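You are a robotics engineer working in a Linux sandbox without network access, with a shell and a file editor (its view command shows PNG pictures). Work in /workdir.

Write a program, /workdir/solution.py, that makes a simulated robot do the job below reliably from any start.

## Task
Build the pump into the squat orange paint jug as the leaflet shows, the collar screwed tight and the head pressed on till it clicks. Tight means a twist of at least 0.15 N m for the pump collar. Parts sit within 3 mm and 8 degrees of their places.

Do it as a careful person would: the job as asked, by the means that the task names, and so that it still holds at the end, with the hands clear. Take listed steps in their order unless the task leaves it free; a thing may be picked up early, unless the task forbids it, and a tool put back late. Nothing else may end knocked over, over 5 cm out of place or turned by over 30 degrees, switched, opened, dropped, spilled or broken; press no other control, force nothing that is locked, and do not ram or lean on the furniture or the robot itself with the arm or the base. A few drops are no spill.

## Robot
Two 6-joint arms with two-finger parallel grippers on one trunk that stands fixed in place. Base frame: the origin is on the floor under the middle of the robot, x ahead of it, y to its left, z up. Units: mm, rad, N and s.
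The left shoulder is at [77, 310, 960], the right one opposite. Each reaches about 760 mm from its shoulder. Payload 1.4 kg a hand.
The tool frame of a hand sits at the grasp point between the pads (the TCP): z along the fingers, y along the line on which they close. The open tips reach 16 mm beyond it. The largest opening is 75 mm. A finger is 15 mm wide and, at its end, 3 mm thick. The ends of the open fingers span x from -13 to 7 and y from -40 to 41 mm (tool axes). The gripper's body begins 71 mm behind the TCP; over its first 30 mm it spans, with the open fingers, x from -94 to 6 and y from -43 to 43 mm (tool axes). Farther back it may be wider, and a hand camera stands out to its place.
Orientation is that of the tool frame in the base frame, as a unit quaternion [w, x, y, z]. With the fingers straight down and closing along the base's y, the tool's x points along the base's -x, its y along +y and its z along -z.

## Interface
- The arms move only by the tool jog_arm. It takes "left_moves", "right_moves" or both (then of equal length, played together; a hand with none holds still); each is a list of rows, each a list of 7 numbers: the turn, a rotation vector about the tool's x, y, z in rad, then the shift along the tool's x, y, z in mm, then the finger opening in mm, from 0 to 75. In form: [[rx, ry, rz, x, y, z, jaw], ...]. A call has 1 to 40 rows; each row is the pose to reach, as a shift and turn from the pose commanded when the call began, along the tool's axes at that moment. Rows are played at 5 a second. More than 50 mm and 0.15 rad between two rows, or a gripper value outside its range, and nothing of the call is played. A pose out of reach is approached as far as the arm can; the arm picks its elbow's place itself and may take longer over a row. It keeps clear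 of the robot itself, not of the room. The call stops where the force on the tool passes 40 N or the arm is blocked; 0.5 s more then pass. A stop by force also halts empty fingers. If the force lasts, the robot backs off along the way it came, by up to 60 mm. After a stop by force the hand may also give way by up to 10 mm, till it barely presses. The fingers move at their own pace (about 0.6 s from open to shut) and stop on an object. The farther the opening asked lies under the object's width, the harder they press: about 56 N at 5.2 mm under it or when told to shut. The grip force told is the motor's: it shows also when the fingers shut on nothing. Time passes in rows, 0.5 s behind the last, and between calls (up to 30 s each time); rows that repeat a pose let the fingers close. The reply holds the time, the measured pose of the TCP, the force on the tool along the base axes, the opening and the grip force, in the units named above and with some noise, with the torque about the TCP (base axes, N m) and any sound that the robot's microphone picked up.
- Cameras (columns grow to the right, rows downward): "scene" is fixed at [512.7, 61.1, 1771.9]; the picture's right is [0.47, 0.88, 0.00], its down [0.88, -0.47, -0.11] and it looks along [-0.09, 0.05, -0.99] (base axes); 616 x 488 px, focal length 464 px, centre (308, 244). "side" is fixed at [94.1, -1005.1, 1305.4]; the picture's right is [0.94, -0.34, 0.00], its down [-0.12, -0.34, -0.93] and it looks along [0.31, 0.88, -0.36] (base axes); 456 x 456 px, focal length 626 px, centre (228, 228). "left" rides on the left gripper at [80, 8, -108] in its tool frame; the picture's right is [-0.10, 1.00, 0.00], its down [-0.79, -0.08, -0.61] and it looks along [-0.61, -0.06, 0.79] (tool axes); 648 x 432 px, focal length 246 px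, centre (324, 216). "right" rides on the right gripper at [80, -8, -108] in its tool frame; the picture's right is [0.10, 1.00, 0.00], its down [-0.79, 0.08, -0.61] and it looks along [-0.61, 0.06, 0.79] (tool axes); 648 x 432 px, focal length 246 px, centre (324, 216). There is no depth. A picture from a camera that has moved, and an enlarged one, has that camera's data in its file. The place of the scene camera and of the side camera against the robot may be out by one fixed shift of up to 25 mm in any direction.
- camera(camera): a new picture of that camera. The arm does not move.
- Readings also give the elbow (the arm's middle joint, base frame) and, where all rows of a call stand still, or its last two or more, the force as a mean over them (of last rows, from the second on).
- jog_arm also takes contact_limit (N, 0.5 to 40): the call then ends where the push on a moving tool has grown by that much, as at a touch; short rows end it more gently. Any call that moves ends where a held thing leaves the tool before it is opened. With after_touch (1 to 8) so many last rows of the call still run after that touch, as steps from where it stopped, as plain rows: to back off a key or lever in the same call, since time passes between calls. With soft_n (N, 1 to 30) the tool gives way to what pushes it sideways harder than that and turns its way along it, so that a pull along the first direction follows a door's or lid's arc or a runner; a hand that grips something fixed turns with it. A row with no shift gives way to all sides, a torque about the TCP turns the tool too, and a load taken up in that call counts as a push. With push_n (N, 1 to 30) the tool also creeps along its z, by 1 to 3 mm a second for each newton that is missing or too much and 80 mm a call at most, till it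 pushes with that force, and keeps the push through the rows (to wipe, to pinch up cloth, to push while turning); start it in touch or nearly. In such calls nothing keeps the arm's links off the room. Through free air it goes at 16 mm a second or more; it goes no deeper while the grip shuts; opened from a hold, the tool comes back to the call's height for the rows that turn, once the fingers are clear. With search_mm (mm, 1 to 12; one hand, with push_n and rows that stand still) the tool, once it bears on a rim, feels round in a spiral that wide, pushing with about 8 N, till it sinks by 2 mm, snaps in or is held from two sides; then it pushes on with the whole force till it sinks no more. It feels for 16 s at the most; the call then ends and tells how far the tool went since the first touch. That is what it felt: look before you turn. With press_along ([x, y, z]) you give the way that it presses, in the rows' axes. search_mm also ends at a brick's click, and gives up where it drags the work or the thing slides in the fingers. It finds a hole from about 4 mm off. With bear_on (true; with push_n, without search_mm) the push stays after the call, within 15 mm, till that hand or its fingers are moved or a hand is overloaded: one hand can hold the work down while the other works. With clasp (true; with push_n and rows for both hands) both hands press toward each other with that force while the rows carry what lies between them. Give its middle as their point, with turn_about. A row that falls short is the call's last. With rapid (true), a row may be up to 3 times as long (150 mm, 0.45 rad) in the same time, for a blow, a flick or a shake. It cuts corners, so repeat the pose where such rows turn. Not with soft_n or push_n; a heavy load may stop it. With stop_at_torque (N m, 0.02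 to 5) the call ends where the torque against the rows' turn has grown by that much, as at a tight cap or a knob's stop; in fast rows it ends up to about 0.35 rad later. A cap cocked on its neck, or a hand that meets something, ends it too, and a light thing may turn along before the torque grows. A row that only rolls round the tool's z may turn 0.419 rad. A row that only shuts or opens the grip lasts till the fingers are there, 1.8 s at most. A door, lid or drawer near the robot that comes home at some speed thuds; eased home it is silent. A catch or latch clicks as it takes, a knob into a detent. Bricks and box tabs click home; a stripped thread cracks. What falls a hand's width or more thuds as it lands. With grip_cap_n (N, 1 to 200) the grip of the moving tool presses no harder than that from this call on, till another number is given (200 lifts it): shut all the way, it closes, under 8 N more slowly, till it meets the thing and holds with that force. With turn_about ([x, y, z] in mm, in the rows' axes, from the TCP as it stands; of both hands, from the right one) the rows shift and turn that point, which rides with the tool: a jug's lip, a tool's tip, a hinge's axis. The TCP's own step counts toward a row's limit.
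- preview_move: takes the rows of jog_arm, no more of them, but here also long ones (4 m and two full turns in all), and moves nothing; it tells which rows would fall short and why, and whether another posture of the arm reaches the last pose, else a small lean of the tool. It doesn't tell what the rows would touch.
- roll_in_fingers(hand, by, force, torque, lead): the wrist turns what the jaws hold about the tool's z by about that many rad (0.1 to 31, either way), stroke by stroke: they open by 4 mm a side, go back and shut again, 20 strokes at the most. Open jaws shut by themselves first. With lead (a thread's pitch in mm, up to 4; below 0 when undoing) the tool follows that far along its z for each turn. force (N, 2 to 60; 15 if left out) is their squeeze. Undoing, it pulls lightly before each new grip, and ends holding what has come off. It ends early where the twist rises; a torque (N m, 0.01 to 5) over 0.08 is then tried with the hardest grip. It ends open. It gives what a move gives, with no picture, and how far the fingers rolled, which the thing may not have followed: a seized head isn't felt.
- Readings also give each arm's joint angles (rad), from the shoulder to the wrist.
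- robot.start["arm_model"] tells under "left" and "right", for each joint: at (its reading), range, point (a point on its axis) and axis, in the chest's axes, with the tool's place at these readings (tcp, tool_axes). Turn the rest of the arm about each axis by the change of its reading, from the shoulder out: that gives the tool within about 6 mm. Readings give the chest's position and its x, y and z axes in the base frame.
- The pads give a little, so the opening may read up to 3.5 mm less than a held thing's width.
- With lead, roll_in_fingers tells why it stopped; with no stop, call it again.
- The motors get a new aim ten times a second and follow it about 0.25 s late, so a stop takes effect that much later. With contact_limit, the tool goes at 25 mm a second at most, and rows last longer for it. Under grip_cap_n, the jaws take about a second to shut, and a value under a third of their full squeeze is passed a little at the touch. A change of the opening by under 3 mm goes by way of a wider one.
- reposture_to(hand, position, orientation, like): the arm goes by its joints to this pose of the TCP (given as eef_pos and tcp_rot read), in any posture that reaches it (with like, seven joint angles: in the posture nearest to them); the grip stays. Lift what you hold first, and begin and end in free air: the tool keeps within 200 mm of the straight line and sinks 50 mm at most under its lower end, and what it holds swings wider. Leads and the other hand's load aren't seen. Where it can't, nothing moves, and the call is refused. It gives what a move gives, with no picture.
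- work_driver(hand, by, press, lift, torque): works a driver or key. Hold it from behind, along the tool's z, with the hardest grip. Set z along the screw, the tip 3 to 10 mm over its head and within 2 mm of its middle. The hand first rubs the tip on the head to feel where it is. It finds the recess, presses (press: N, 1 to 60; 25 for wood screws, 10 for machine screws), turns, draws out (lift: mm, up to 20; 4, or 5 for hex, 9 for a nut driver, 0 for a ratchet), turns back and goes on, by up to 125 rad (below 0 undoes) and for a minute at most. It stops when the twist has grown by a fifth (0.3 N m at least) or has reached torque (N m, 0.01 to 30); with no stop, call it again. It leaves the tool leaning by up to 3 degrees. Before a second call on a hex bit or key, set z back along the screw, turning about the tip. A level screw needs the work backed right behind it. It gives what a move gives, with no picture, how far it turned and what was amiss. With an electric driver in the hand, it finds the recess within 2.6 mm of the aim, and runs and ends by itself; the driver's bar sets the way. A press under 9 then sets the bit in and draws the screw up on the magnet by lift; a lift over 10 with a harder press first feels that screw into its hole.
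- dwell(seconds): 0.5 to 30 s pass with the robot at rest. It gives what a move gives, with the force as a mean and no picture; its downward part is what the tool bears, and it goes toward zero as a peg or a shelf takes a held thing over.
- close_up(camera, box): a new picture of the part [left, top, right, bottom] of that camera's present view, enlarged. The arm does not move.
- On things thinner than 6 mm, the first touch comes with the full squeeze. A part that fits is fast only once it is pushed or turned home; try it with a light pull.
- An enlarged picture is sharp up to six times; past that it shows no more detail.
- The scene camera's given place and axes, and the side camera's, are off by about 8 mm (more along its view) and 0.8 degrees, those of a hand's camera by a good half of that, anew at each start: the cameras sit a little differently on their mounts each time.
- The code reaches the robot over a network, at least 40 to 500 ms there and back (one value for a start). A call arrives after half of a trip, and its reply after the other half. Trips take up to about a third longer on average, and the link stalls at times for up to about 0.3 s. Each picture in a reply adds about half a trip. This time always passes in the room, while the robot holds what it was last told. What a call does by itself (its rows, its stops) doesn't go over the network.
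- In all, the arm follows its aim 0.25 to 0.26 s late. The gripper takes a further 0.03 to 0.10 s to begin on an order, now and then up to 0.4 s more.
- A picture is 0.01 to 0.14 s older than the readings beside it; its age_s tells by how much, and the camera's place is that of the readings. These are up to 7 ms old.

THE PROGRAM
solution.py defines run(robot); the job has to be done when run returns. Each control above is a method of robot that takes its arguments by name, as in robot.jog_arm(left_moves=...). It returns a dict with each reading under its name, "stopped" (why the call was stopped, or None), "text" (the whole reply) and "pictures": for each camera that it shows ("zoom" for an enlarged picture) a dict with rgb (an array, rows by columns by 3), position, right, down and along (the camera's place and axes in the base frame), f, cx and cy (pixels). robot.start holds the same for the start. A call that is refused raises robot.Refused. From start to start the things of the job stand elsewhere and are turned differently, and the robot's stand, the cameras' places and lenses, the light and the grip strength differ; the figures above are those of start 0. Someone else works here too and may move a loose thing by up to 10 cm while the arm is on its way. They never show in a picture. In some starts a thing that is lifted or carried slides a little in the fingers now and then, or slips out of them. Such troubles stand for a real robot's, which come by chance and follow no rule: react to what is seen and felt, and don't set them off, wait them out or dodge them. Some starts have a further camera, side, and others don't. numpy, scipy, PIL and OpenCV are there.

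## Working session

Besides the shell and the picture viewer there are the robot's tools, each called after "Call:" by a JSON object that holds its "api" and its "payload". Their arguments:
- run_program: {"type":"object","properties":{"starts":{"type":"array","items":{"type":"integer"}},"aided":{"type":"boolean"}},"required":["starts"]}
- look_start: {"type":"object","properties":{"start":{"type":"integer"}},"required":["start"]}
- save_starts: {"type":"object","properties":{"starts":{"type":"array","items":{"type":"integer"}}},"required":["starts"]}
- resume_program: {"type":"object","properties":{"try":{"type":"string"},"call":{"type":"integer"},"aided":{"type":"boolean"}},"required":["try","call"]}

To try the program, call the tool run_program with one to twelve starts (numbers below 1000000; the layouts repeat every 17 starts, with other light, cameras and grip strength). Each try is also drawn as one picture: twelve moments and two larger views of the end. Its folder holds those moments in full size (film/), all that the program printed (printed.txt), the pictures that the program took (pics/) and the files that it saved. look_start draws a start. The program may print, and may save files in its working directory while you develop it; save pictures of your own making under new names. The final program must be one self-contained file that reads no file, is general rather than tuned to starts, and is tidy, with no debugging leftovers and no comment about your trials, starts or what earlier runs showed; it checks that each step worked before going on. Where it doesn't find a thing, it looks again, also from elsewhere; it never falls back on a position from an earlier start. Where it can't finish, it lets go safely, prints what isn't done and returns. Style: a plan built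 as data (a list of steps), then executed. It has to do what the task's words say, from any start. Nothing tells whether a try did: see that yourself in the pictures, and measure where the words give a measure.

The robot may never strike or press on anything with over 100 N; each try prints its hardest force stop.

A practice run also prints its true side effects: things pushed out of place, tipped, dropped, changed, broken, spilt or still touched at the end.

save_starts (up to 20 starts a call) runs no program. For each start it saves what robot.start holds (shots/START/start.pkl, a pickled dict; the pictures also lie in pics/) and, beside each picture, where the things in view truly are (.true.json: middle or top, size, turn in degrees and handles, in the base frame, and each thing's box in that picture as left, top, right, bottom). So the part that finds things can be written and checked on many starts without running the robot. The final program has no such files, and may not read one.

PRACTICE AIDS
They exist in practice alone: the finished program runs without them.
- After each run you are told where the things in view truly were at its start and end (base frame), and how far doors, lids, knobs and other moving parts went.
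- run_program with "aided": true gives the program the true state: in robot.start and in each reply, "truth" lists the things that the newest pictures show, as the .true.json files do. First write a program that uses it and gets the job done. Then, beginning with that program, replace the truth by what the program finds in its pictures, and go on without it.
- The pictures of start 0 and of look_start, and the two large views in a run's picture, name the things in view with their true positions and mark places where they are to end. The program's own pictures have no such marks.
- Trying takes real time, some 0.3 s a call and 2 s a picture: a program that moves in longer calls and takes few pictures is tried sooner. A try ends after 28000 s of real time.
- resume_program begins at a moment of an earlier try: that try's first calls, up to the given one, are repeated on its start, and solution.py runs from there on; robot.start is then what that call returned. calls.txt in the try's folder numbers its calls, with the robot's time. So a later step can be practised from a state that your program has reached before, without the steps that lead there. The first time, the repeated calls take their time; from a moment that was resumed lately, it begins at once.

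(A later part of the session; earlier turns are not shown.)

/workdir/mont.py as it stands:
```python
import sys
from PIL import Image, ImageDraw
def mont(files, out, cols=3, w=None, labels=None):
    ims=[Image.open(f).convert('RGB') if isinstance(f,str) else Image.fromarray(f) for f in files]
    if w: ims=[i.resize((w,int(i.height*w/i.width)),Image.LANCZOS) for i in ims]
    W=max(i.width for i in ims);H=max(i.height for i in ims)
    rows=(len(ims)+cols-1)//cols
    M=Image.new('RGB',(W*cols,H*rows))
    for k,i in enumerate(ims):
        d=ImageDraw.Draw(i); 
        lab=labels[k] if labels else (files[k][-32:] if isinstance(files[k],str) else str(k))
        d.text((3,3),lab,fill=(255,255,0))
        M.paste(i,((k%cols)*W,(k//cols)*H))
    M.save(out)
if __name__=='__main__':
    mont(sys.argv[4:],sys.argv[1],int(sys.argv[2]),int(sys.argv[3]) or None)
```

Call:
{"api": "run_program", "payload": {"starts": [4038,4039,4040,4041,4042,4043,4044,4045,4046,4047,4048,4049]}}

```text
start 4038: the program ran to its end; ended at 831 s after 374 calls; force stops 0; side effects: none; picture: runs/043_start4038/film.png
truly, at the start (base frame, mm): squat paint jug middle [555.0, -52.0, 807.0], turned -105.0 degrees; pump barrel middle [532.0, 157.0, 820.0], turned -111.0 degrees; valve ball middle [454.0, 106.0, 761.0], turned 159.0 degrees; pump spring middle [506.0, 87.0, 769.0], turned 159.0 degrees; pump piston middle [481.0, 176.0, 787.0], turned 159.0 degrees; dose ring middle [440.0, -313.0, 746.0], turned 143.0 degrees; pump collar middle [432.0, -140.0, 756.0], turned -95.0 degrees; pump head middle [580.0, -219.0, 776.0], turned -15.0 degrees; drying board middle [497.0, 133.0, 787.0], turned -111.0 degrees; peg block middle [582.0, -212.0, 758.0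], turned -105.0 degrees
truly, at the end (base frame, mm): squat paint jug middle [503.0, -44.0, 807.0], turned -118.0 degrees; pump barrel middle [504.0, -45.0, 820.0], turned -146.0 degrees; valve ball middle [504.0, -45.0, 821.0], turned 55.0 degrees; pump spring middle [504.0, -45.0, 848.0], turned 135.0 degrees; pump piston middle [503.0, -44.0, 900.0], turned 69.0 degrees; dose ring middle [503.0, -44.0, 900.0], turned 173.0 degrees; pump collar middle [503.0, -44.0, 877.0], turned 73.0 degrees; pump head middle [480.0, -32.0, 936.0], turned -118.0 degrees; drying board middle [495.0, 134.0, 787.0], turned -110.0 degrees; peg block middle [581.0, -213.0, 758.0], turned -105.0 degrees
TROUBLE call 25 pic 17 Trouble('the jug has been moved')
finished: calls 374 t 830.5 real 1562

start 4039: the program ran to its end; ended at 731 s after 342 calls; force stops 0; side effects: none; picture: runs/043_start4039/film.png
truly, at the start (base frame, mm): squat paint jug middle [530.0, -43.0, 807.0], turned -74.0 degrees; pump barrel middle [557.0, 209.0, 820.0], turned -86.0 degrees; valve ball middle [507.0, 131.0, 761.0], turned -176.0 degrees; pump spring middle [562.0, 135.0, 769.0], turned -176.0 degrees; pump piston middle [502.0, 205.0, 787.0], turned -176.0 degrees; dose ring middle [475.0, -275.0, 746.0], turned 158.0 degrees; pump collar middle [410.0, -108.0, 756.0], turned -101.0 degrees; pump head middle [555.0, -235.0, 776.0], turned -17.0 degrees; drying board middle [534.0, 173.0, 787.0], turned -86.0 degrees; peg block middle [556.0, -229.0, 758.0], turned -107.0 degrees
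truly, at the end (base frame, mm): squat paint jug middle [531.0, -39.0, 807.0], turned -86.0 degrees; pump barrel middle [530.0, -40.0, 820.0], turned -134.0 degrees; valve ball middle [530.0, -40.0, 821.0], turned 142.0 degrees; pump spring middle [530.0, -40.0, 848.0], turned 130.0 degrees; pump piston middle [531.0, -40.0, 900.0], turned 127.0 degrees; dose ring middle [530.0, -40.0, 900.0], turned -174.0 degrees; pump collar middle [531.0, -39.0, 877.0], turned 56.0 degrees; pump head middle [504.0, -41.0, 936.0], turned -86.0 degrees; peg block middle [556.0, -229.0, 758.0], turned -107.0 degrees; drying board middle [534.0, 173.0, 787.0], turned -86.0 degrees
finished: calls 342 t 731.0 real 1331

start 4040: the program ran to its end; ended at 809 s after 341 calls; force stops 0; side effects: none; picture: runs/043_start4040/film.png
truly, at the start (base frame, mm): squat paint jug middle [555.0, -72.0, 807.0], turned -98.0 degrees; pump barrel middle [520.0, 140.0, 820.0], turned -73.0 degrees; valve ball middle [489.0, 53.0, 761.0], turned -163.0 degrees; pump spring middle [541.0, 68.0, 769.0], turned -163.0 degrees; pump piston middle [467.0, 124.0, 787.0], turned -163.0 degrees; dose ring middle [393.0, -197.0, 746.0], turned -145.0 degrees; pump collar middle [414.0, -104.0, 756.0], turned -53.0 degrees; pump head middle [519.0, -212.0, 776.0], turned -25.0 degrees; drying board middle [506.0, 99.0, 787.0], turned -73.0 degrees; peg block middle [522.0, -206.0, 758.0], turned -115.0 degrees
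truly, at the end (base frame, mm): squat paint jug middle [553.0, -71.0, 807.0], turned -110.0 degrees; pump barrel middle [554.0, -71.0, 820.0], turned -104.0 degrees; valve ball middle [554.0, -71.0, 821.0], turned 178.0 degrees; pump spring middle [555.0, -71.0, 848.0], turned 162.0 degrees; pump piston middle [554.0, -70.0, 900.0], turned 116.0 degrees; dose ring middle [554.0, -71.0, 900.0], turned -107.0 degrees; pump collar middle [553.0, -71.0, 877.0], turned 104.0 degrees; pump head middle [529.0, -61.0, 936.0], turned -111.0 degrees; peg block middle [522.0, -206.0, 758.0], turned -115.0 degrees; drying board middle [505.0, 100.0, 787.0], turned -73.0 degrees
finished: calls 341 t 808.5 real 1411

start 4041: the program ran to its end; ended at 840 s after 330 calls; force stops 0; side effects: none; picture: runs/043_start4041/film.png
truly, at the start (base frame, mm): squat paint jug middle [567.0, -79.0, 807.0], turned -56.0 degrees; pump barrel middle [486.0, 187.0, 820.0], turned -85.0 degrees; valve ball middle [438.0, 107.0, 761.0], turned -175.0 degrees; pump spring middle [492.0, 112.0, 769.0], turned -175.0 degrees; pump piston middle [431.0, 182.0, 787.0], turned -175.0 degrees; dose ring middle [487.0, -311.0, 746.0], turned -147.0 degrees; pump collar middle [434.0, -174.0, 756.0], turned -127.0 degrees; pump head middle [573.0, -231.0, 776.0], turned 14.0 degrees; drying board middle [464.0, 150.0, 787.0], turned -85.0 degrees; peg block middle [572.0, -225.0, 758.0], turned -76.0 degrees
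truly, at the end (base frame, mm): squat paint jug middle [562.0, -78.0, 807.0], turned -68.0 degrees; pump barrel middle [563.0, -78.0, 820.0], turned -110.0 degrees; valve ball middle [563.0, -78.0, 821.0], turned -120.0 degrees; pump spring middle [563.0, -78.0, 848.0], turned 148.0 degrees; pump piston middle [563.0, -78.0, 900.0], turned 127.0 degrees; dose ring middle [563.0, -78.0, 900.0], turned -126.0 degrees; pump collar middle [562.0, -78.0, 877.0], turned 31.0 degrees; pump head middle [538.0, -88.0, 937.0], turned -67.0 degrees; drying board middle [463.0, 150.0, 787.0], turned -84.0 degrees; peg block middle [570.0, -225.0, 758.0], turned -74.0 degrees
finished: calls 330 t 839.9 real 1507

start 4042: the program ran to its end; ended at 748 s after 344 calls; force stops 0; side effects: none; picture: runs/043_start4042/film.png
truly, at the start (base frame, mm): squat paint jug middle [575.0, -28.0, 807.0], turned -98.0 degrees; pump barrel middle [498.0, 205.0, 820.0], turned -68.0 degrees; valve ball middle [474.0, 115.0, 761.0], turned -158.0 degrees; pump spring middle [525.0, 135.0, 769.0], turned -158.0 degrees; pump piston middle [447.0, 184.0, 787.0], turned -158.0 degrees; dose ring middle [381.0, -277.0, 746.0], turned 177.0 degrees; pump collar middle [452.0, -71.0, 756.0], turned -125.0 degrees; pump head middle [526.0, -218.0, 776.0], turned -34.0 degrees; drying board middle [487.0, 163.0, 787.0], turned -68.0 degrees; peg block middle [530.0, -212.0, 758.0], turned -124.0 degrees
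truly, at the end (base frame, mm): squat paint jug middle [575.0, -25.0, 807.0], turned -112.0 degrees; pump barrel middle [575.0, -25.0, 820.0], turned -106.0 degrees; valve ball middle [575.0, -25.0, 821.0], turned 175.0 degrees; pump spring middle [576.0, -24.0, 848.0], turned 135.0 degrees; pump piston middle [575.0, -24.0, 900.0], turned 85.0 degrees; dose ring middle [575.0, -25.0, 900.0], turned -115.0 degrees; pump collar middle [575.0, -25.0, 877.0], turned 29.0 degrees; pump head middle [550.0, -14.0, 936.0], turned -112.0 degrees; drying board middle [487.0, 163.0, 787.0], turned -68.0 degrees; peg block middle [530.0, -213.0, 758.0], turned -124.0 degrees
finished: calls 344 t 748.1 real 1408

start 4043: the program ran to its end; ended at 860 s after 364 calls; force stops 0; side effects: none; picture: runs/043_start4043/film.png
truly, at the start (base frame, mm): squat paint jug middle [542.0, -64.0, 807.0], turned -104.0 degrees; pump barrel middle [516.0, 200.0, 820.0], turned -91.0 degrees; valve ball middle [460.0, 125.0, 761.0], turned 179.0 degrees; pump spring middle [515.0, 125.0, 769.0], turned 179.0 degrees; pump piston middle [461.0, 200.0, 787.0], turned 179.0 degrees; dose ring middle [505.0, -167.0, 746.0], turned 159.0 degrees; pump collar middle [410.0, -207.0, 756.0], turned -62.0 degrees; pump head middle [524.0, -274.0, 776.0], turned -38.0 degrees; peg block middle [528.0, -269.0, 758.0], turned -128.0 degrees; drying board middle [491.0, 165.0, 787.0], turned -91.0 degrees
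truly, at the end (base frame, mm): squat paint jug middle [543.0, -60.0, 807.0], turned -113.0 degrees; pump barrel middle [543.0, -59.0, 820.0], turned -130.0 degrees; valve ball middle [543.0, -59.0, 821.0], turned 151.0 degrees; pump spring middle [544.0, -60.0, 848.0], turned 138.0 degrees; pump piston middle [543.0, -59.0, 900.0], turned 103.0 degrees; dose ring middle [543.0, -60.0, 900.0], turned 169.0 degrees; pump collar middle [543.0, -60.0, 877.0], turned 97.0 degrees; pump head middle [518.0, -49.0, 936.0], turned -112.0 degrees; drying board middle [490.0, 166.0, 787.0], turned -90.0 degrees; peg block middle [528.0, -270.0, 758.0], turned -129.0 degrees
TROUBLE call 157 pic 65 Trouble('the collar has been moved')
finished: calls 364 t 859.5 real 1506

start 4044: the program ran to its end; ended at 408 s after 169 calls; force stops 0; side effects: none; picture: runs/043_start4044/film.png
truly, at the start (base frame, mm): squat paint jug middle [549.0, -79.0, 807.0], turned -124.0 degrees; pump barrel middle [576.0, 180.0, 820.0], turned -84.0 degrees; valve ball middle [529.0, 99.0, 761.0], turned -174.0 degrees; pump spring middle [584.0, 105.0, 769.0], turned -174.0 degrees; pump piston middle [522.0, 174.0, 787.0], turned -174.0 degrees; dose ring middle [434.0, -277.0, 746.0], turned 178.0 degrees; pump collar middle [429.0, -157.0, 756.0], turned -100.0 degrees; pump head middle [512.0, -261.0, 776.0], turned 15.0 degrees; peg block middle [510.0, -254.0, 758.0], turned -75.0 degrees
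truly, at the end (base frame, mm): squat paint jug middle [549.0, -79.0, 807.0], turned -124.0 degrees; pump barrel middle [549.0, -78.0, 820.0], turned -113.0 degrees; valve ball middle [549.0, -78.0, 821.0], turned 172.0 degrees; pump piston middle [510.0, 78.0, 768.0], turned -168.0 degrees; dose ring middle [434.0, -277.0, 746.0], turned 178.0 degrees; pump collar middle [429.0, -157.0, 756.0], turned -100.0 degrees; pump head middle [512.0, -261.0, 776.0], turned 15.0 degrees; peg block middle [510.0, -254.0, 758.0], turned -75.0 degrees
TROUBLE call 85 pic 57 Lost('it has lost the spring')
TROUBLE call 97 pic 70 Trouble('the right arm was stopped: it has met something')
TROUBLE call 144 pic 97 Lost('it has lost the piston')
TROUBLE call 154 pic 111 Lost('it has lost the piston')
TROUBLE call 159 pic 117 Lost('it has lost the piston')
TROUBLE call 163 pic 123 Lost('it has lost the piston')
GAVE UP at put the piston on the spring Lost('it has lost the piston')
withdrew None

start 4045: the program ran to its end; ended at 789 s after 340 calls; force stops 0; side effects: none; picture: runs/043_start4045/film.png
truly, at the start (base frame, mm): squat paint jug middle [560.0, -56.0, 807.0], turned -100.0 degrees; pump barrel middle [560.0, 160.0, 820.0], turned -102.0 degrees; valve ball middle [490.0, 99.0, 761.0], turned 168.0 degrees; pump spring middle [544.0, 87.0, 769.0], turned 168.0 degrees; pump piston middle [506.0, 172.0, 787.0], turned 168.0 degrees; dose ring middle [552.0, -155.0, 746.0], turned 154.0 degrees; pump collar middle [406.0, -193.0, 756.0], turned -109.0 degrees; pump head middle [571.0, -256.0, 776.0], turned -12.0 degrees; peg block middle [572.0, -249.0, 758.0], turned -102.0 degrees; drying board middle [528.0, 131.0, 787.0], turned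 -102.0 degrees
truly, at the end (base frame, mm): squat paint jug middle [557.0, -56.0, 807.0], turned -112.0 degrees; pump barrel middle [558.0, -55.0, 820.0], turned -142.0 degrees; valve ball middle [558.0, -55.0, 821.0], turned -167.0 degrees; pump spring middle [558.0, -56.0, 848.0], turned 149.0 degrees; pump piston middle [557.0, -55.0, 900.0], turned 85.0 degrees; dose ring middle [557.0, -55.0, 900.0], turned 165.0 degrees; pump collar middle [557.0, -56.0, 877.0], turned 16.0 degrees; pump head middle [533.0, -45.0, 937.0], turned -112.0 degrees; peg block middle [571.0, -250.0, 758.0], turned -101.0 degrees; drying board middle [527.0, 132.0, 787.0], turned -102.0 degrees
finished: calls 340 t 789.0 real 1490

start 4046: the program ran to its end; ended at 839 s after 388 calls; force stops 0; side effects: none; picture: runs/043_start4046/film.png
truly, at the start (base frame, mm): squat paint jug middle [612.0, -81.0, 807.0], turned -88.0 degrees; pump barrel middle [500.0, 181.0, 820.0], turned -96.0 degrees; valve ball middle [437.0, 113.0, 761.0], turned 174.0 degrees; pump spring middle [492.0, 107.0, 769.0], turned 174.0 degrees; pump piston middle [445.0, 187.0, 787.0], turned 174.0 degrees; dose ring middle [508.0, -175.0, 746.0], turned -169.0 degrees; pump collar middle [442.0, -209.0, 756.0], turned -73.0 degrees; pump head middle [531.0, -267.0, 776.0], turned -4.0 degrees; peg block middle [531.0, -260.0, 758.0], turned -94.0 degrees; drying board middle [471.0, 149.0, 787.0], turned -96.0 degrees
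truly, at the end (base frame, mm): squat paint jug middle [612.0, -76.0, 807.0], turned -98.0 degrees; pump barrel middle [612.0, -77.0, 820.0], turned -123.0 degrees; pump spring middle [612.0, -77.0, 848.0], turned 137.0 degrees; pump piston middle [612.0, -76.0, 900.0], turned 92.0 degrees; dose ring middle [612.0, -76.0, 900.0], turned -169.0 degrees; pump collar middle [612.0, -76.0, 877.0], turned 98.0 degrees; pump head middle [585.0, -74.0, 936.0], turned -95.0 degrees; peg block middle [531.0, -261.0, 758.0], turned -94.0 degrees; drying board middle [471.0, 149.0, 787.0], turned -95.0 degrees
finished: calls 388 t 839.1 real 1584

start 4047: the program ran to its end; ended at 825 s after 389 calls; force stops 0; side effects: none; picture: runs/043_start4047/film.png
truly, at the start (base frame, mm): squat paint jug middle [604.0, -36.0, 807.0], turned -94.0 degrees; pump barrel middle [486.0, 133.0, 820.0], turned -99.0 degrees; valve ball middle [420.0, 68.0, 761.0], turned 171.0 degrees; pump spring middle [474.0, 59.0, 769.0], turned 171.0 degrees; pump piston middle [432.0, 142.0, 787.0], turned 171.0 degrees; dose ring middle [491.0, -247.0, 746.0], turned -158.0 degrees; pump collar middle [521.0, -177.0, 756.0], turned -89.0 degrees; pump head middle [612.0, -182.0, 776.0], turned 9.0 degrees
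truly, at the end (base frame, mm): squat paint jug middle [604.0, -33.0, 807.0], turned -102.0 degrees; pump barrel middle [605.0, -33.0, 820.0], turned -118.0 degrees; valve ball middle [605.0, -33.0, 821.0], turned 165.0 degrees; pump spring middle [604.0, -33.0, 848.0], turned 148.0 degrees; pump piston middle [605.0, -33.0, 900.0], turned 61.0 degrees; dose ring middle [604.0, -33.0, 900.0], turned -147.0 degrees; pump collar middle [604.0, -33.0, 877.0], turned 92.0 degrees; pump head middle [578.0, -28.0, 937.0], turned -101.0 degrees; drying board middle [456.0, 103.0, 787.0], turned -99.0 degrees
finished: calls 389 t 825.0 real 1566

start 4048: the program ran to its end; ended at 851 s after 416 calls; force stops 0; side effects: none; picture: runs/043_start4048/film.png
truly, at the start (base frame, mm): squat paint jug middle [601.0, -59.0, 807.0], turned -59.0 degrees; pump barrel middle [483.0, 197.0, 820.0], turned -71.0 degrees; valve ball middle [456.0, 108.0, 761.0], turned -161.0 degrees; pump spring middle [508.0, 126.0, 769.0], turned -161.0 degrees; pump piston middle [431.0, 179.0, 787.0], turned -161.0 degrees; dose ring middle [445.0, -314.0, 746.0], turned 158.0 degrees; pump collar middle [460.0, -72.0, 756.0], turned -90.0 degrees; pump head middle [505.0, -241.0, 776.0], turned -6.0 degrees; drying board middle [471.0, 156.0, 787.0], turned -71.0 degrees; peg block middle [505.0, -234.0, 758.0], turned -96.0 degrees
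truly, at the end (base frame, mm): squat paint jug middle [588.0, 1.0, 807.0], turned -78.0 degrees; pump barrel middle [588.0, 2.0, 820.0], turned -120.0 degrees; valve ball middle [588.0, 2.0, 821.0], turned -138.0 degrees; pump spring middle [588.0, 2.0, 848.0], turned 131.0 degrees; pump piston middle [588.0, 2.0, 900.0], turned -178.0 degrees; dose ring middle [587.0, 2.0, 900.0], turned -151.0 degrees; pump collar middle [588.0, 1.0, 877.0], turned 62.0 degrees; pump head middle [562.0, -4.0, 936.0], turned -77.0 degrees; peg block middle [506.0, -234.0, 758.0], turned -96.0 degrees; drying board middle [471.0, 156.0, 787.0], turned -70.0 degrees
TROUBLE call 29 pic 17 Trouble('the jug has been moved')
finished: calls 416 t 851.0 real 1637

start 4049: the program ran to its end; ended at 988 s after 393 calls; force stops 0; side effects: none; picture: runs/043_start4049/film.png
truly, at the start (base frame, mm): squat paint jug middle [601.0, -25.0, 807.0], turned -86.0 degrees; pump barrel middle [474.0, 198.0, 820.0], turned -105.0 degrees; valve ball middle [401.0, 139.0, 761.0], turned 165.0 degrees; pump spring middle [455.0, 125.0, 769.0], turned 165.0 degrees; pump piston middle [421.0, 212.0, 787.0], turned 165.0 degrees; dose ring middle [479.0, -302.0, 746.0], turned -172.0 degrees; pump collar middle [488.0, -181.0, 756.0], turned -82.0 degrees; pump head middle [609.0, -184.0, 776.0], turned 18.0 degrees; drying board middle [441.0, 170.0, 787.0], turned -105.0 degrees
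truly, at the end (base frame, mm): squat paint jug middle [603.0, -16.0, 807.0], turned -100.0 degrees; pump barrel middle [604.0, -15.0, 820.0], turned -156.0 degrees; valve ball middle [604.0, -15.0, 821.0], turned 103.0 degrees; pump spring middle [603.0, -16.0, 848.0], turned 131.0 degrees; pump piston middle [603.0, -15.0, 900.0], turned 20.0 degrees; dose ring middle [603.0, -15.0, 900.0], turned -151.0 degrees; pump collar middle [603.0, -16.0, 877.0], turned 82.0 degrees; pump head middle [576.0, -11.0, 935.0], turned -100.0 degrees; drying board middle [440.0, 171.0, 787.0], turned -104.0 degrees
finished: calls 393 t 988.0 real 1782
```

```bash
cd /workdir; python3 scan.py 043 | head; awk '/===== 3/,/TROUBLE call 144/' runs/043_start4044/dev.log | cut -c1-215 | head -75
```

```text
drive err pct [ 1.9  3.6  5.7 11.4 21.1] 985
jaw gap [-0.7 -0.6  0.   0.6  0.8]
043_start4044 2 #57 drive r 10 asked [-0. -0. 40.] err [ -7.2  -5.9 -18.9] F [ 0.4  0.2 -3.2] w 13.5 q3 1.3
ball ends [148.    148.22  150.075 151.    151.4   152.025 152.3  ] asked [1.4 3.  4.8]
barrel overshoot [-2.4 -0.3  1.3  3.3]
ball overshoot [-1.5 -0.5  2.3  2.5]
spring overshoot [-6.  -1.5  0.8  1.5]
piston overshoot [-2.5 -0.8  0.9  1.8]
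collar overshoot [-6.4 -2.3  1.3  4.4]
ring overshoot [-3.6 -1.7  0.4  0.5]
===== 3 put the spring on the ball
GRIP spring left lean 55 yaw 8
  #83 drive r 25 asked [-239.  -324.2   41.9] err [-1.4  0.9  0.8] F [ 1.9 -1.9  1. ] w 27.7 q3 2.1
  #84 drive l 20 asked [ 184.1   22.7 -116.5] err [-1.  -0.1  1.7] F [-3.5  2.3  1. ] w 49.2 q3 1.2
p052 #85 left f245 0.7s dtool [1.2 2.5 1.5] spring:68/0.29 piston:97/0.45 board:215/0.61 leftF:68/0.98 leftF:65/0.99
p053 #85 left f245 0.9s dtool [5.3 3.8 6.7] spring:82/0.37 piston:92/0.47 board:278/0.67 leftF:67/0.99 leftF:65/0.99
p054 #85 left f245 0.9s dtool [ 0.1 -8.2  1. ] spring:41/0.63 piston:105/0.47 board:258/0.48 leftF:68/0.98 leftF:65/0.99
p055 #85 left f245 0.9s dtool [ 0.1 -0.8  0.2] spring:81/0.48 piston:100/0.46 board:288/0.55 leftF:68/0.98 leftF:65/0.99
p056 #85 left f245 0.6s dtool [-0.1 -0.2  0.1] spring:82/0.38 piston:91/0.47 board:279/0.68 leftF:68/0.98 leftF:65/0.99
TROUBLE call 85 pic 57 Lost('it has lost the spring')
p057 #86 scene f625 0.3s dtool jug:31/0.99 barrel:56/0.93 piston:42/0.67 collar:69/0.91 ring:35/0.93 head:48/0.93 board:146/0.57 block:62/0.97
SPOT board scene False [610.6  99.9 739.7] yaw -72 None
p058 #87 left f245 0.6s dtool [1.3 5.5 1.8] spring:71/0.34 piston:98/0.45 board:211/0.64 leftF:68/0.98 leftF:65/0.99
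SPOT board left False [613.7  97.6 738.9] yaw -72 None
p059 #88 right f245 0.5s dtool [-0.3  5.2  4.4] jug:49/0.97 barrel:29/0.84 piston:33/0.69 collar:64/0.95 ring:34/0.95 head:52/0.95 board:78/0.74 block:55/0.93 rightF:73/0.95 rightF:73/0.97
SPOT board right False [610.6  97.7 738.9] yaw -71 None
  #89 drive l 36 asked [-339.   322.7  140.6] err [ 0.1 -0.4  1.7] F [1.2 1.2 1.6] w 49.2 q3 2.0
p060 #90 scene f625 0.3s dtool jug:41/0.97 barrel:59/0.93 spring:30/0.60 piston:42/0.72 collar:69/0.92 ring:35/0.89 head:48/0.93 board:180/0.60 block:62/0.95
p061 #91 scene f2336 0.7s dtool jug:27/1.00 spring:88/0.55 piston:119/0.64 board:678/0.96
SPOT board scene True [536.5  76.4 739. ] yaw -77 None
GRIP spring right lean 45 yaw 11
  #93 drive r 39 asked [ 267.1  436.6 -146.2] err [ 3.4 -3.  -2.5] F [-0.7 -0.2  1.3] w 49.0 q3 1.0
p062 #94 right f245 0.6s dtool [ -0.2  -4.6 -13.4] jug:111/0.97 barrel:32/0.93 spring:68/0.69 piston:142/0.42 board:327/0.88 rightF:71/0.97 rightF:73/0.97
p063 #94 right f245 0.5s dtool [  0.8  -5.9 -13.6] jug:109/0.97 barrel:32/0.93 spring:68/0.70 piston:131/0.44 board:346/0.89 rightF:71/0.97 rightF:73/0.97
p064 #94 right f245 0.5s dtool [  1.1  -5.9 -13.5] jug:109/0.97 barrel:32/0.93 spring:51/0.77 piston:109/0.38 board:345/0.89 rightF:71/0.97 rightF:73/0.98
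p065 #94 right f245 0.8s dtool [-0.2 -0.  -0. ] jug:112/0.97 barrel:32/0.93 spring:69/0.79 piston:142/0.41 board:327/0.88 rightF:71/0.97 rightF:73/0.97
  #95 drive r 6 asked [ -1.8   8.1 -13.8] err [-0.1  0.1 -1.1] F [-0.7 -0.1  1.4] w 33.6 q3 1.1
  #95 settle r True calls 1 from [ 1.7 -8.4 13.7] left [-0.1  0.1 -1.1] tol 2.0 2.5
p066 #96 right f667 0.8s dtool [ 1.1 -2.3  0.6] spring:257/0.64 board:191/0.96 rightF:117/0.96 rightF:130/0.97
p067 #96 right f667 0.7s dtool [ 0.4 -1.2  0.5] spring:260/0.62 board:190/0.97 rightF:117/0.96 rightF:130/0.97
p068 #96 right f667 0.7s dtool [-0.6 -1.2  0.6] spring:255/0.75 board:189/0.97 rightF:117/0.96 rightF:130/0.97
p069 #96 right f667 0.9s dtool [-0.2 -0.5  0. ] spring:227/0.86 board:187/0.97 rightF:117/0.96 rightF:130/0.96
TROUBLE call 97 pic 70 Trouble('the right arm was stopped: it has met something')
  #98 bear r 8 push 0 asked [ 0.  0. 30.] err [-2.1 -1.  -2.9] F [-0.2  0.6 -1.1] T10 [ 0.6 -0.5 -0.4] w 33.6
p070 #99 scene f625 0.7s dtool jug:41/0.98 barrel:59/0.94 spring:24/0.88 piston:42/0.77 collar:69/0.91 ring:35/0.93 head:48/0.95 board:144/0.91 block:62/0.96
p071 #100 scene f1918 0.6s dtool jug:121/0.97 barrel:170/0.91 spring:60/0.83 collar:191/0.92 head:136/0.94 board:181/0.97 block:158/0.91
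SPOT jug scene True [549.4 -78.4 738.6] yaw 0 None
p072 #101 scene f625 0.3s dtool jug:40/0.96 barrel:59/0.94 spring:25/0.92 piston:42/0.79 collar:69/0.91 ring:35/0.93 head:48/0.94 board:145/0.91 block:62/0.96
p073 #102 scene f3724 0.5s dtool jug:39/1.00 collar:374/0.92 ring:16/1.00 block:78/0.93
SPOT collar scene True [ 429.6 -157.4  738.6] yaw 0 None
p074 #103 scene f625 0.3s dtool jug:40/0.98 barrel:59/0.94 spring:25/0.90 piston:42/0.80 collar:69/0.91 ring:35/0.93 head:48/0.94 board:145/0.91 block:62/0.96
p075 #104 scene f3743 0.7s dtool collar:66/0.94 ring:148/0.93 head:216/0.93 block:260/0.87
SPOT ring scene True [ 436.  -278.2  738.6] yaw 0 None
p076 #105 scene f625 0.3s dtool jug:40/0.98 barrel:59/0.94 spring:25/0.91 piston:42/0.77 collar:69/0.93 ring:35/0.93 head:48/0.95 board:145/0.91 block:62/0.96
p077 #106 scene f2336 0.7s dtool jug:26/1.00 spring:74/0.85 piston:119/0.64 board:537/0.94
SPOT board scene True [536.3  76.  738.6] yaw -77 None
p078 #107 scene f625 0.3s dtool jug:40/0.98 barrel:59/0.94 spring:25/0.91 piston:42/0.77 collar:69/0.91 ring:35/0.92 head:48/0.95 board:145/0.92 block:62/0.96
p079 #108 scene f3743 0.7s dtool ring:148/0.93 head:266/0.94 block:373/0.88
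SPOT block scene True [ 511.5 -254.2  738.6] yaw -74 None
GRIP spring right lean 30 yaw 29
  #109 drive r 13 asked [  2.4 -12.3 -16.4] err [-1.9 -1.2 -4. ] F [-0.5  0.2 -2.1] w 48.5 q3 1.7
p080 #110 right f245 0.7s dtool [-2.5  3.6 -2.7] jug:128/0.96 spring:68/0.95 piston:66/0.69 board:333/0.94 rightF:71/0.95 rightF:73/0.99
  #111 drive r 7 asked [  4.9  -1.5 -22.7] err [-1.3  0.4  0.2] F [-0.5  0.6  1.6] w 33.3 q3 1.7
  #111 settle r True calls 1 from [-5.   1.5 22.6] left [-1.3  0.4  0.2] tol 2.0 2.5
p081 #112 right f660 0.7s dtool [1.7 0.5 0.6] jug:47/0.94 spring:249/0.90 piston:53/0.46 board:231/0.79 rightF:117/0.96 rightF:132/0.98
  #113 drive r 5 asked [ -0.3  -1.  -11. ] err [ 0.3 -0.3  0.9] F [ 1.5  2.  -0.1] w 33.3 q3 1.7
  #113 settle r True calls 1 from [ 0.3  1.  11. ] left [ 0.3 -0.3  1. ] tol 1.5 2.5
p082 #114 right f846 0.7s dtool [ 0.2 -0.3 -0.6] jug:11/1.02 spring:295/0.89 board:188/0.81 rightF:150/0.92 rightF:159/0.97
  #115 settle r True calls 1 from [ 0.5 -0.6  5.3] left [-0.7 -0.1 -0.8] tol 1.0 1.0
  #116 jaws r 0 -> 18.0 F [-2.5 -1.7  1.4] grip 14.4
  #117 drive r 10 asked [-0. -0. 40.] err [-0.1 -0.7 -1.4] F [ 0.7  0.  -1.8] w 18.0 q3 1.7
p083 #118 right f763 0.6s dtool [ 0.3  0.2 -0.5] held [ 1.5 -0.2  0.3 -0.1  0.6  0.1] jug:32/0.85 spring:240/0.84 board:187/0.98 rightF:136/0.94 rightF:146/0.95
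  #119 drive r 32 asked [   2.4 -118.5  125.6] err [0.7 0.  0. ] F [-3.5 -1.3 -0.2] w 18.0 q3 1.0
p084 #120 right f245 0.6s dtool [-1.8 -0.6  5.6] held [-2.8  0.1  1.3  0.6  1.3 -0.4] jug:55/0.96 barrel:111/0.88 spring:57/0.93 piston:66/0.43 board:193/0.93 rightF:73/0.97 rightF:73/0.96
  #121 drive l 24 asked [ 158.3 -354.1  -33.2] err [ 0.5 -3.  -0.8] F [-5.   3.6 -3.2] w 75.2 q3 1.5
p085 #122 left f245 0.7s dtool [ 0.8 -8.7  1. ] held [ 0.3 -0.  -0.5  0.   0.  -0. ] jug:90/0.97 barrel:72/0.94 spring:24/0.90 collar:75/0.91 ring:35/0.96 head:46/0.92 board:113/0.92 block:44/0.99 leftF:67/1.00 left
p086 #123 left f1214 0.5s dtool [ 0.5 -0.6 -0. ] held [ 0.  -0.   0.1 -0.1 -0.6  0. ] jug:66/0.93 barrel:343/0.95 spring:183/0.88 leftF:184/0.92 rightF:38/0.91 rightF:24/0.94
  #124 drive r 7 asked [ -0.1   1.  -24. ] err [ 0.5 -0.   0.4] F [3.5 2.  0.9] w 18.0 q3 1.1
  #125 settle r True calls 2 from [-0.1 -1.9 24. ] left [ 0.3  0.3 -1.3] tol 0.7 2.0
p087 #126 left f1473 0.9s dtool [ 0.6 -0.   0.3] held [ 0.1  0.   0.2  0.1 -0.3 -0.1] jug:164/0.93 barrel:360/0.94 spring:193/0.82 block:14/0.99 leftF:149/0.93 rightF:41/0.88 rightF:20/0.92
p088 #127 right f1001 0.8s dtool [ 0.5 -0.  -0.2] held [ 0.1  0.  -0.2 -0.1  0.1  0. ] jug:137/0.80 barrel:409/0.94 spring:256/0.81 rightF:61/0.83 rightF:71/0.94
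  #131 settle r True calls 4 from [ 0.8  0.  -2.2] left [-0.2  0.  -0.8] tol 0.7 2.0
p089 #132 left f1473 0.8s dtool [-0.1 -0.1  0.1] held [-0.1  0.  -0.1  0.  -0.2 -0. ] jug:158/0.92 barrel:375/0.94 spring:196/0.82 block:15/0.98 leftF:146/0.93 rightF:40/0.96 rightF:19/0.92
p090 #133 right f1013 0.8s dtool [0.3 0.2 0.1] held [ 0.2  0.   0.  -0.   0.2  0. ] jug:137/0.85 barrel:413/0.93 spring:252/0.83 rightF:57/0.81 rightF:68/0.94
LINED spring 0 pics 4 off [0.2 0.3 3.4] tilt 0.9
```

View /workdir/runs/043_start4044/film.png

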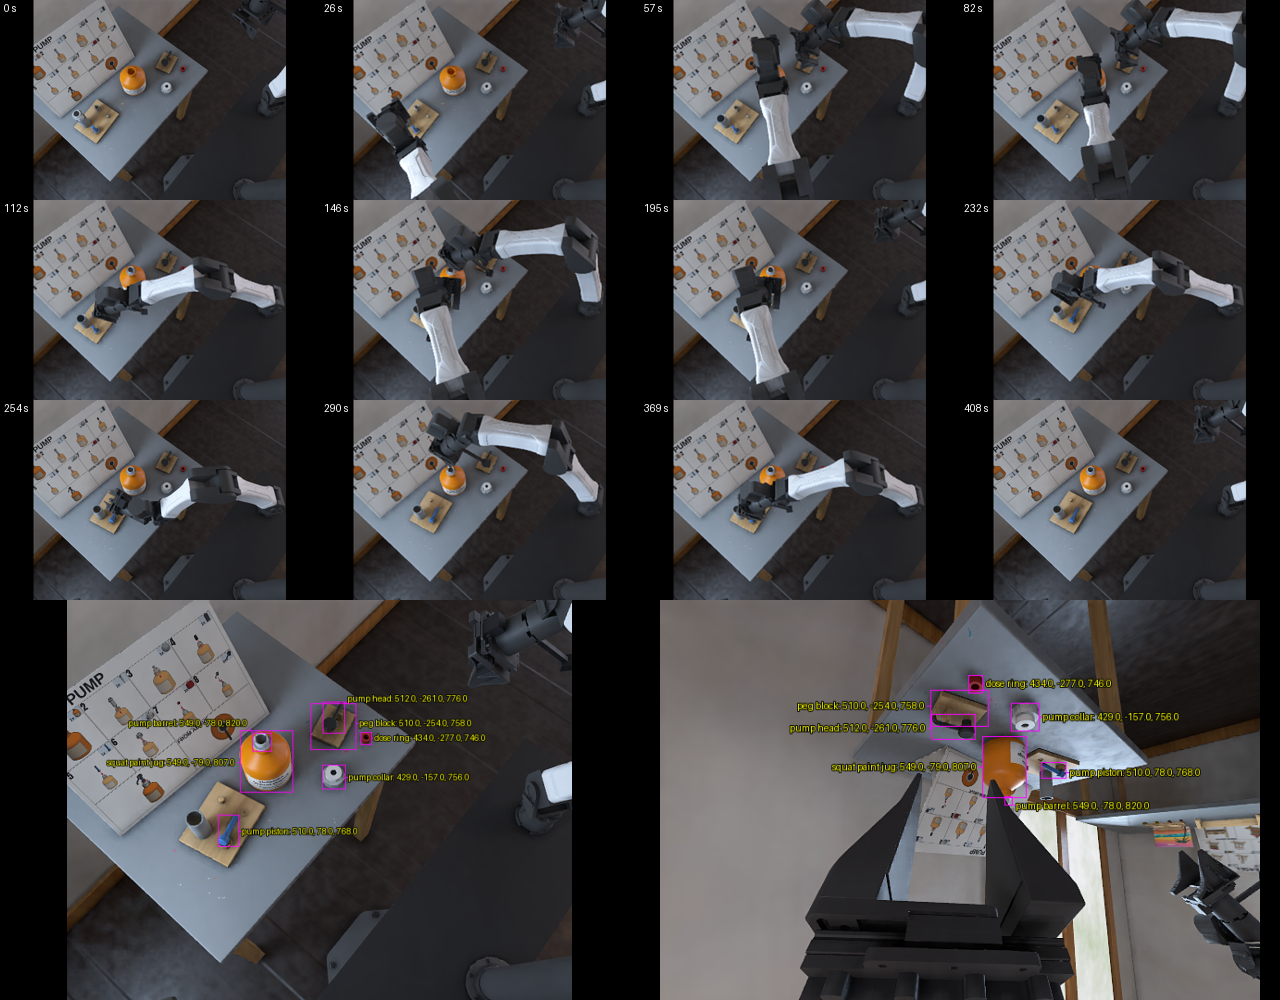

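```bash
cd /workdir; awk '/===== 2/,/===== 3/' runs/043_start4044/dev.log | cut -c1-235 | head -40; f=$(awk '/===== 2/,/===== 3/' runs/043_start4044/dev.log | grep -o "^p[0-9]* #[0-9]*" | awk '{a[$2]=$1} END{for(k in a)print a[k]}' | sort | head -9 | sed 's#^#runs/043_start4044/#; s#$#.jpg#'); python3 mont.py v/m.png 3 600 $f
```

```text
===== 2 put the ball into the barrel
GRIP ball right lean 45 yaw 37
  #47 drive l 33 asked [-242.4  468.3   55.9] err [-0.5 -1.5 -0.9] F [1.3 0.8 1.2] w 40.4 q3 2.1
  #48 drive r 25 asked [  48.9  265.  -129.4] err [-2.7  2.  -1.4] F [-1.9 -1.5  0.5] w 44.2 q3 1.2
p023 #49 right f245 0.7s dtool [-1.4  2.2 -3.5] ball:15/0.95 spring:47/0.91 piston:60/0.97 board:312/0.98 rightF:71/0.97 rightF:73/0.98
  #50 drive r 7 asked [  5.5  -2.9 -25.6] err [-1.1  3.4  4.2] F [-0.5 -0.8 -0.4] w 27.9 q3 1.2
  #51 settle r True calls 2 from [-5.5  2.9 25.6] left [-0.6  1.6  0.8] tol 2.0 2.5
p024 #52 right f663 0.8s dtool [-1.   1.8  0.3] ball:40/0.94 spring:170/0.91 piston:124/0.93 board:507/0.88 rightF:109/0.79 rightF:123/0.97
  #53 drive r 5 asked [  1.7  -3.5 -12. ] err [ 0.2 -0.1  0.3] F [-0.8 -0.4  1. ] w 27.9 q3 1.2
  #53 settle r True calls 1 from [-1.7  3.5 12. ] left [ 0.2 -0.   0.3] tol 1.5 2.5
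p025 #54 right f846 0.8s dtool [-0.3 -0.1  0.3] ball:52/0.95 spring:108/0.87 piston:73/0.93 board:416/0.90 rightF:150/0.91 rightF:165/0.97
  #55 settle r True calls 1 from [-0.1 -0.2  5.4] left [-0.6 -0.2  0.6] tol 1.0 1.0
  #56 jaws r 0 -> 13.6 F [0.5 2.  0.2] grip 15.9
  #57 drive r 10 asked [-0. -0. 40.] err [ -7.2  -5.9 -18.9] F [ 0.4  0.2 -3.2] w 13.5 q3 1.3
p026 #58 right f750 0.9s dtool [ 2.8 -0.5  0.9] held [-0.9  0.1 -0.6 -0.  -0.1  0. ] ball:49/0.94 spring:196/0.57 piston:157/0.55 board:376/0.43 rightF:144/0.94 rightF:160/0.95
p027 #58 right f750 0.8s dtool [-0.5 -0.6 -0.1] held [-0.9  0.1 -0.5 -0.  -0.2  0. ] ball:49/0.94 spring:204/0.66 piston:157/0.63 board:342/0.43 rightF:144/0.94 rightF:160/0.95
p028 #58 right f750 0.8s dtool [-1.6 -2.7 -7. ] held [-1.1  0.1 -0.3 -0.1 -0.2  0. ] ball:48/0.94 spring:185/0.70 piston:136/0.91 board:385/0.47 rightF:144/0.94 rightF:160/0.95
  #59 drive r 22 asked [  29.2 -169.2  143.1] err [-0.2 -2.1 -2.3] F [-0.1  0.3  1.8] w 12.6 q3 1.6
p029 #60 right f245 0.6s dtool [2.1 5.7 7.7] held [-1.8  0.1  2.  -0.1 -0.6  0. ] jug:66/0.87 barrel:132/0.93 ball:14/0.96 spring:40/0.56 piston:62/0.41 board:190/0.41 rightF:70/0.98 rightF:70/0.98
p030 #60 right f245 0.5s dtool [-0.   2.7  9.3] held [-2.5  0.1  3.1 -0.1 -0.7  0. ] jug:66/0.95 barrel:127/0.93 ball:14/0.96 spring:37/0.65 piston:55/0.46 board:214/0.41 rightF:70/0.98 rightF:70/0.98
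p031 #60 right f245 0.7s dtool [-0.5  9.   9.7] held [-5.6 -0.   8.   0.  -1.5  0. ] jug:65/0.94 barrel:127/0.92 ball:14/0.97 spring:31/0.60 piston:57/0.53 board:208/0.52 rightF:73/0.98 rightF:73/0.97
  #61 drive l 24 asked [ 156.8 -349.5  -30.4] err [-0.9 -3.2  2.5] F [-2.5  0.2  0. ] w 75.3 q3 1.5
p032 #62 left f245 0.7s dtool [-0.9  5.3  6.6] held [ 5.3 -0.3 -8.   0.4  1.4 -0. ] jug:83/0.86 barrel:58/0.91 spring:27/0.69 collar:73/0.95 ring:35/0.96 head:46/0.94 board:169/0.58 block:43/0.98 leftF:68/0.97 leftF:65/0.91 rightF:15/1
SPOT board left False [611.1 102.7 739.5] yaw -71 None
SPOT board scene False [611.1 102.7 739.5] yaw -71 None
p033 #64 left f1294 0.8s dtool [ 0.8 -2.2  0.1] held [-0.3  0.   0.5 -0.  -0.1  0. ] jug:149/0.82 barrel:318/0.87 ball:18/0.76 block:17/0.97 leftF:151/0.74 rightF:70/1.00
p034 #64 left f1294 0.7s dtool [ 1.4 -1.  -3.4] held [-3.2  0.   0.1 -0.  -0.8 -0. ] jug:150/0.94 barrel:360/0.95 ball:15/0.79 block:18/0.99 leftF:151/0.74 rightF:69/1.00
  #65 drive r 7 asked [ -4.1   4.4 -24. ] err [ 0.5 -0.9 -1.2] F [-1.2 -0.4  1.7] w 12.6 q3 1.6
  #65 settle r True calls 1 from [ 4.6 -4.4 24.4] left [ 0.4 -0.8 -1.2] tol 1.0 2.0
p035 #66 left f1473 0.8s dtool [ 0.3  0.2 -0.8] held [ 0.3  0.   0.2 -0.   0.1  0. ] jug:179/0.95 barrel:367/0.95 ball:18/0.78 block:24/0.99 leftF:106/0.83 rightF:93/1.00
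p036 #67 right f955 0.6s dtool [-1.6  2.7  1.2] held [ 0.6 -0.3  0.3  0.3  0.1  0. ] jug:125/0.87 barrel:443/0.92 ball:55/0.45 spring:13/0.28 rightF:139/0.95 rightF:143/0.96
p037 #67 right f955 0.6s dtool [0.  0.2 0.8] held [ 2.2  0.4 -0.5 -0.4  0.5 -0.1] jug:126/0.89 barrel:432/0.94 ball:53/0.98 spring:7/0.57 rightF:132/0.97 rightF:146/0.96
  #69 settle r True calls 2 from [-2.3  1.8 -1.5] left [0.2 0.8 0.2] tol 1.0 2.0
p038 #70 left f1473 1.1s dtool [ 0.6 -0.7 -0.5] held [ -0.8   0.1   1.4  -0.  -10.2   0.2] jug:181/0.95 barrel:333/0.94 ball:19/0.66 block:23/0.99 leftF:104/0.86 rightF:94/1.00
p039 #70 left f1473 0.7s dtool [ 0.5  0.2 -0.7] held [-2.1  0.   1.5 -0.  -0.4 -0. ] jug:181/0.96 barrel:337/0.93 ball:21/0.67 block:23/0.99 leftF:104/0.86 rightF:93/1.00
p040 #70 left f1473 0.9s dtool [ 0.7  0.4 -1.2] held [ 3.3  0.1 14.  -0.1 20.  -0.3] jug:182/0.96 barrel:297/0.94 ball:23/0.38 block:23/0.99 leftF:104/0.86 rightF:93/1.00
p041 #70 left f1473 0.7s dtool [ 0.   0.2 -0.1] held [ 1.1  0.   0.1 -0.   0.4 -0. ] jug:181/0.95 barrel:321/0.93 ball:21/0.82 block:23/0.99 leftF:104/0.87 rightF:94/1.00
p042 #71 right f953 0.8s dtool [ 0.1  1.  -0.1] held [ 0.6 -0.  -0.2  0.   0.1  0. ] jug:133/0.86 barrel:472/0.93 ball:52/0.96 spring:11/0.35 rightF:123/0.97 rightF:137/0.96
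  #72 drive r 6 asked [ 1.5 -1.   1.8] err [ 1.  1. -1.] F [-3.5 -1.8 -0.3] w 12.6 q3 1.3
  #75 settle r True calls 4 from [1.4 2.  0.1] left [-0.6 -0.1  0.2] tol 1.0 2.0
```

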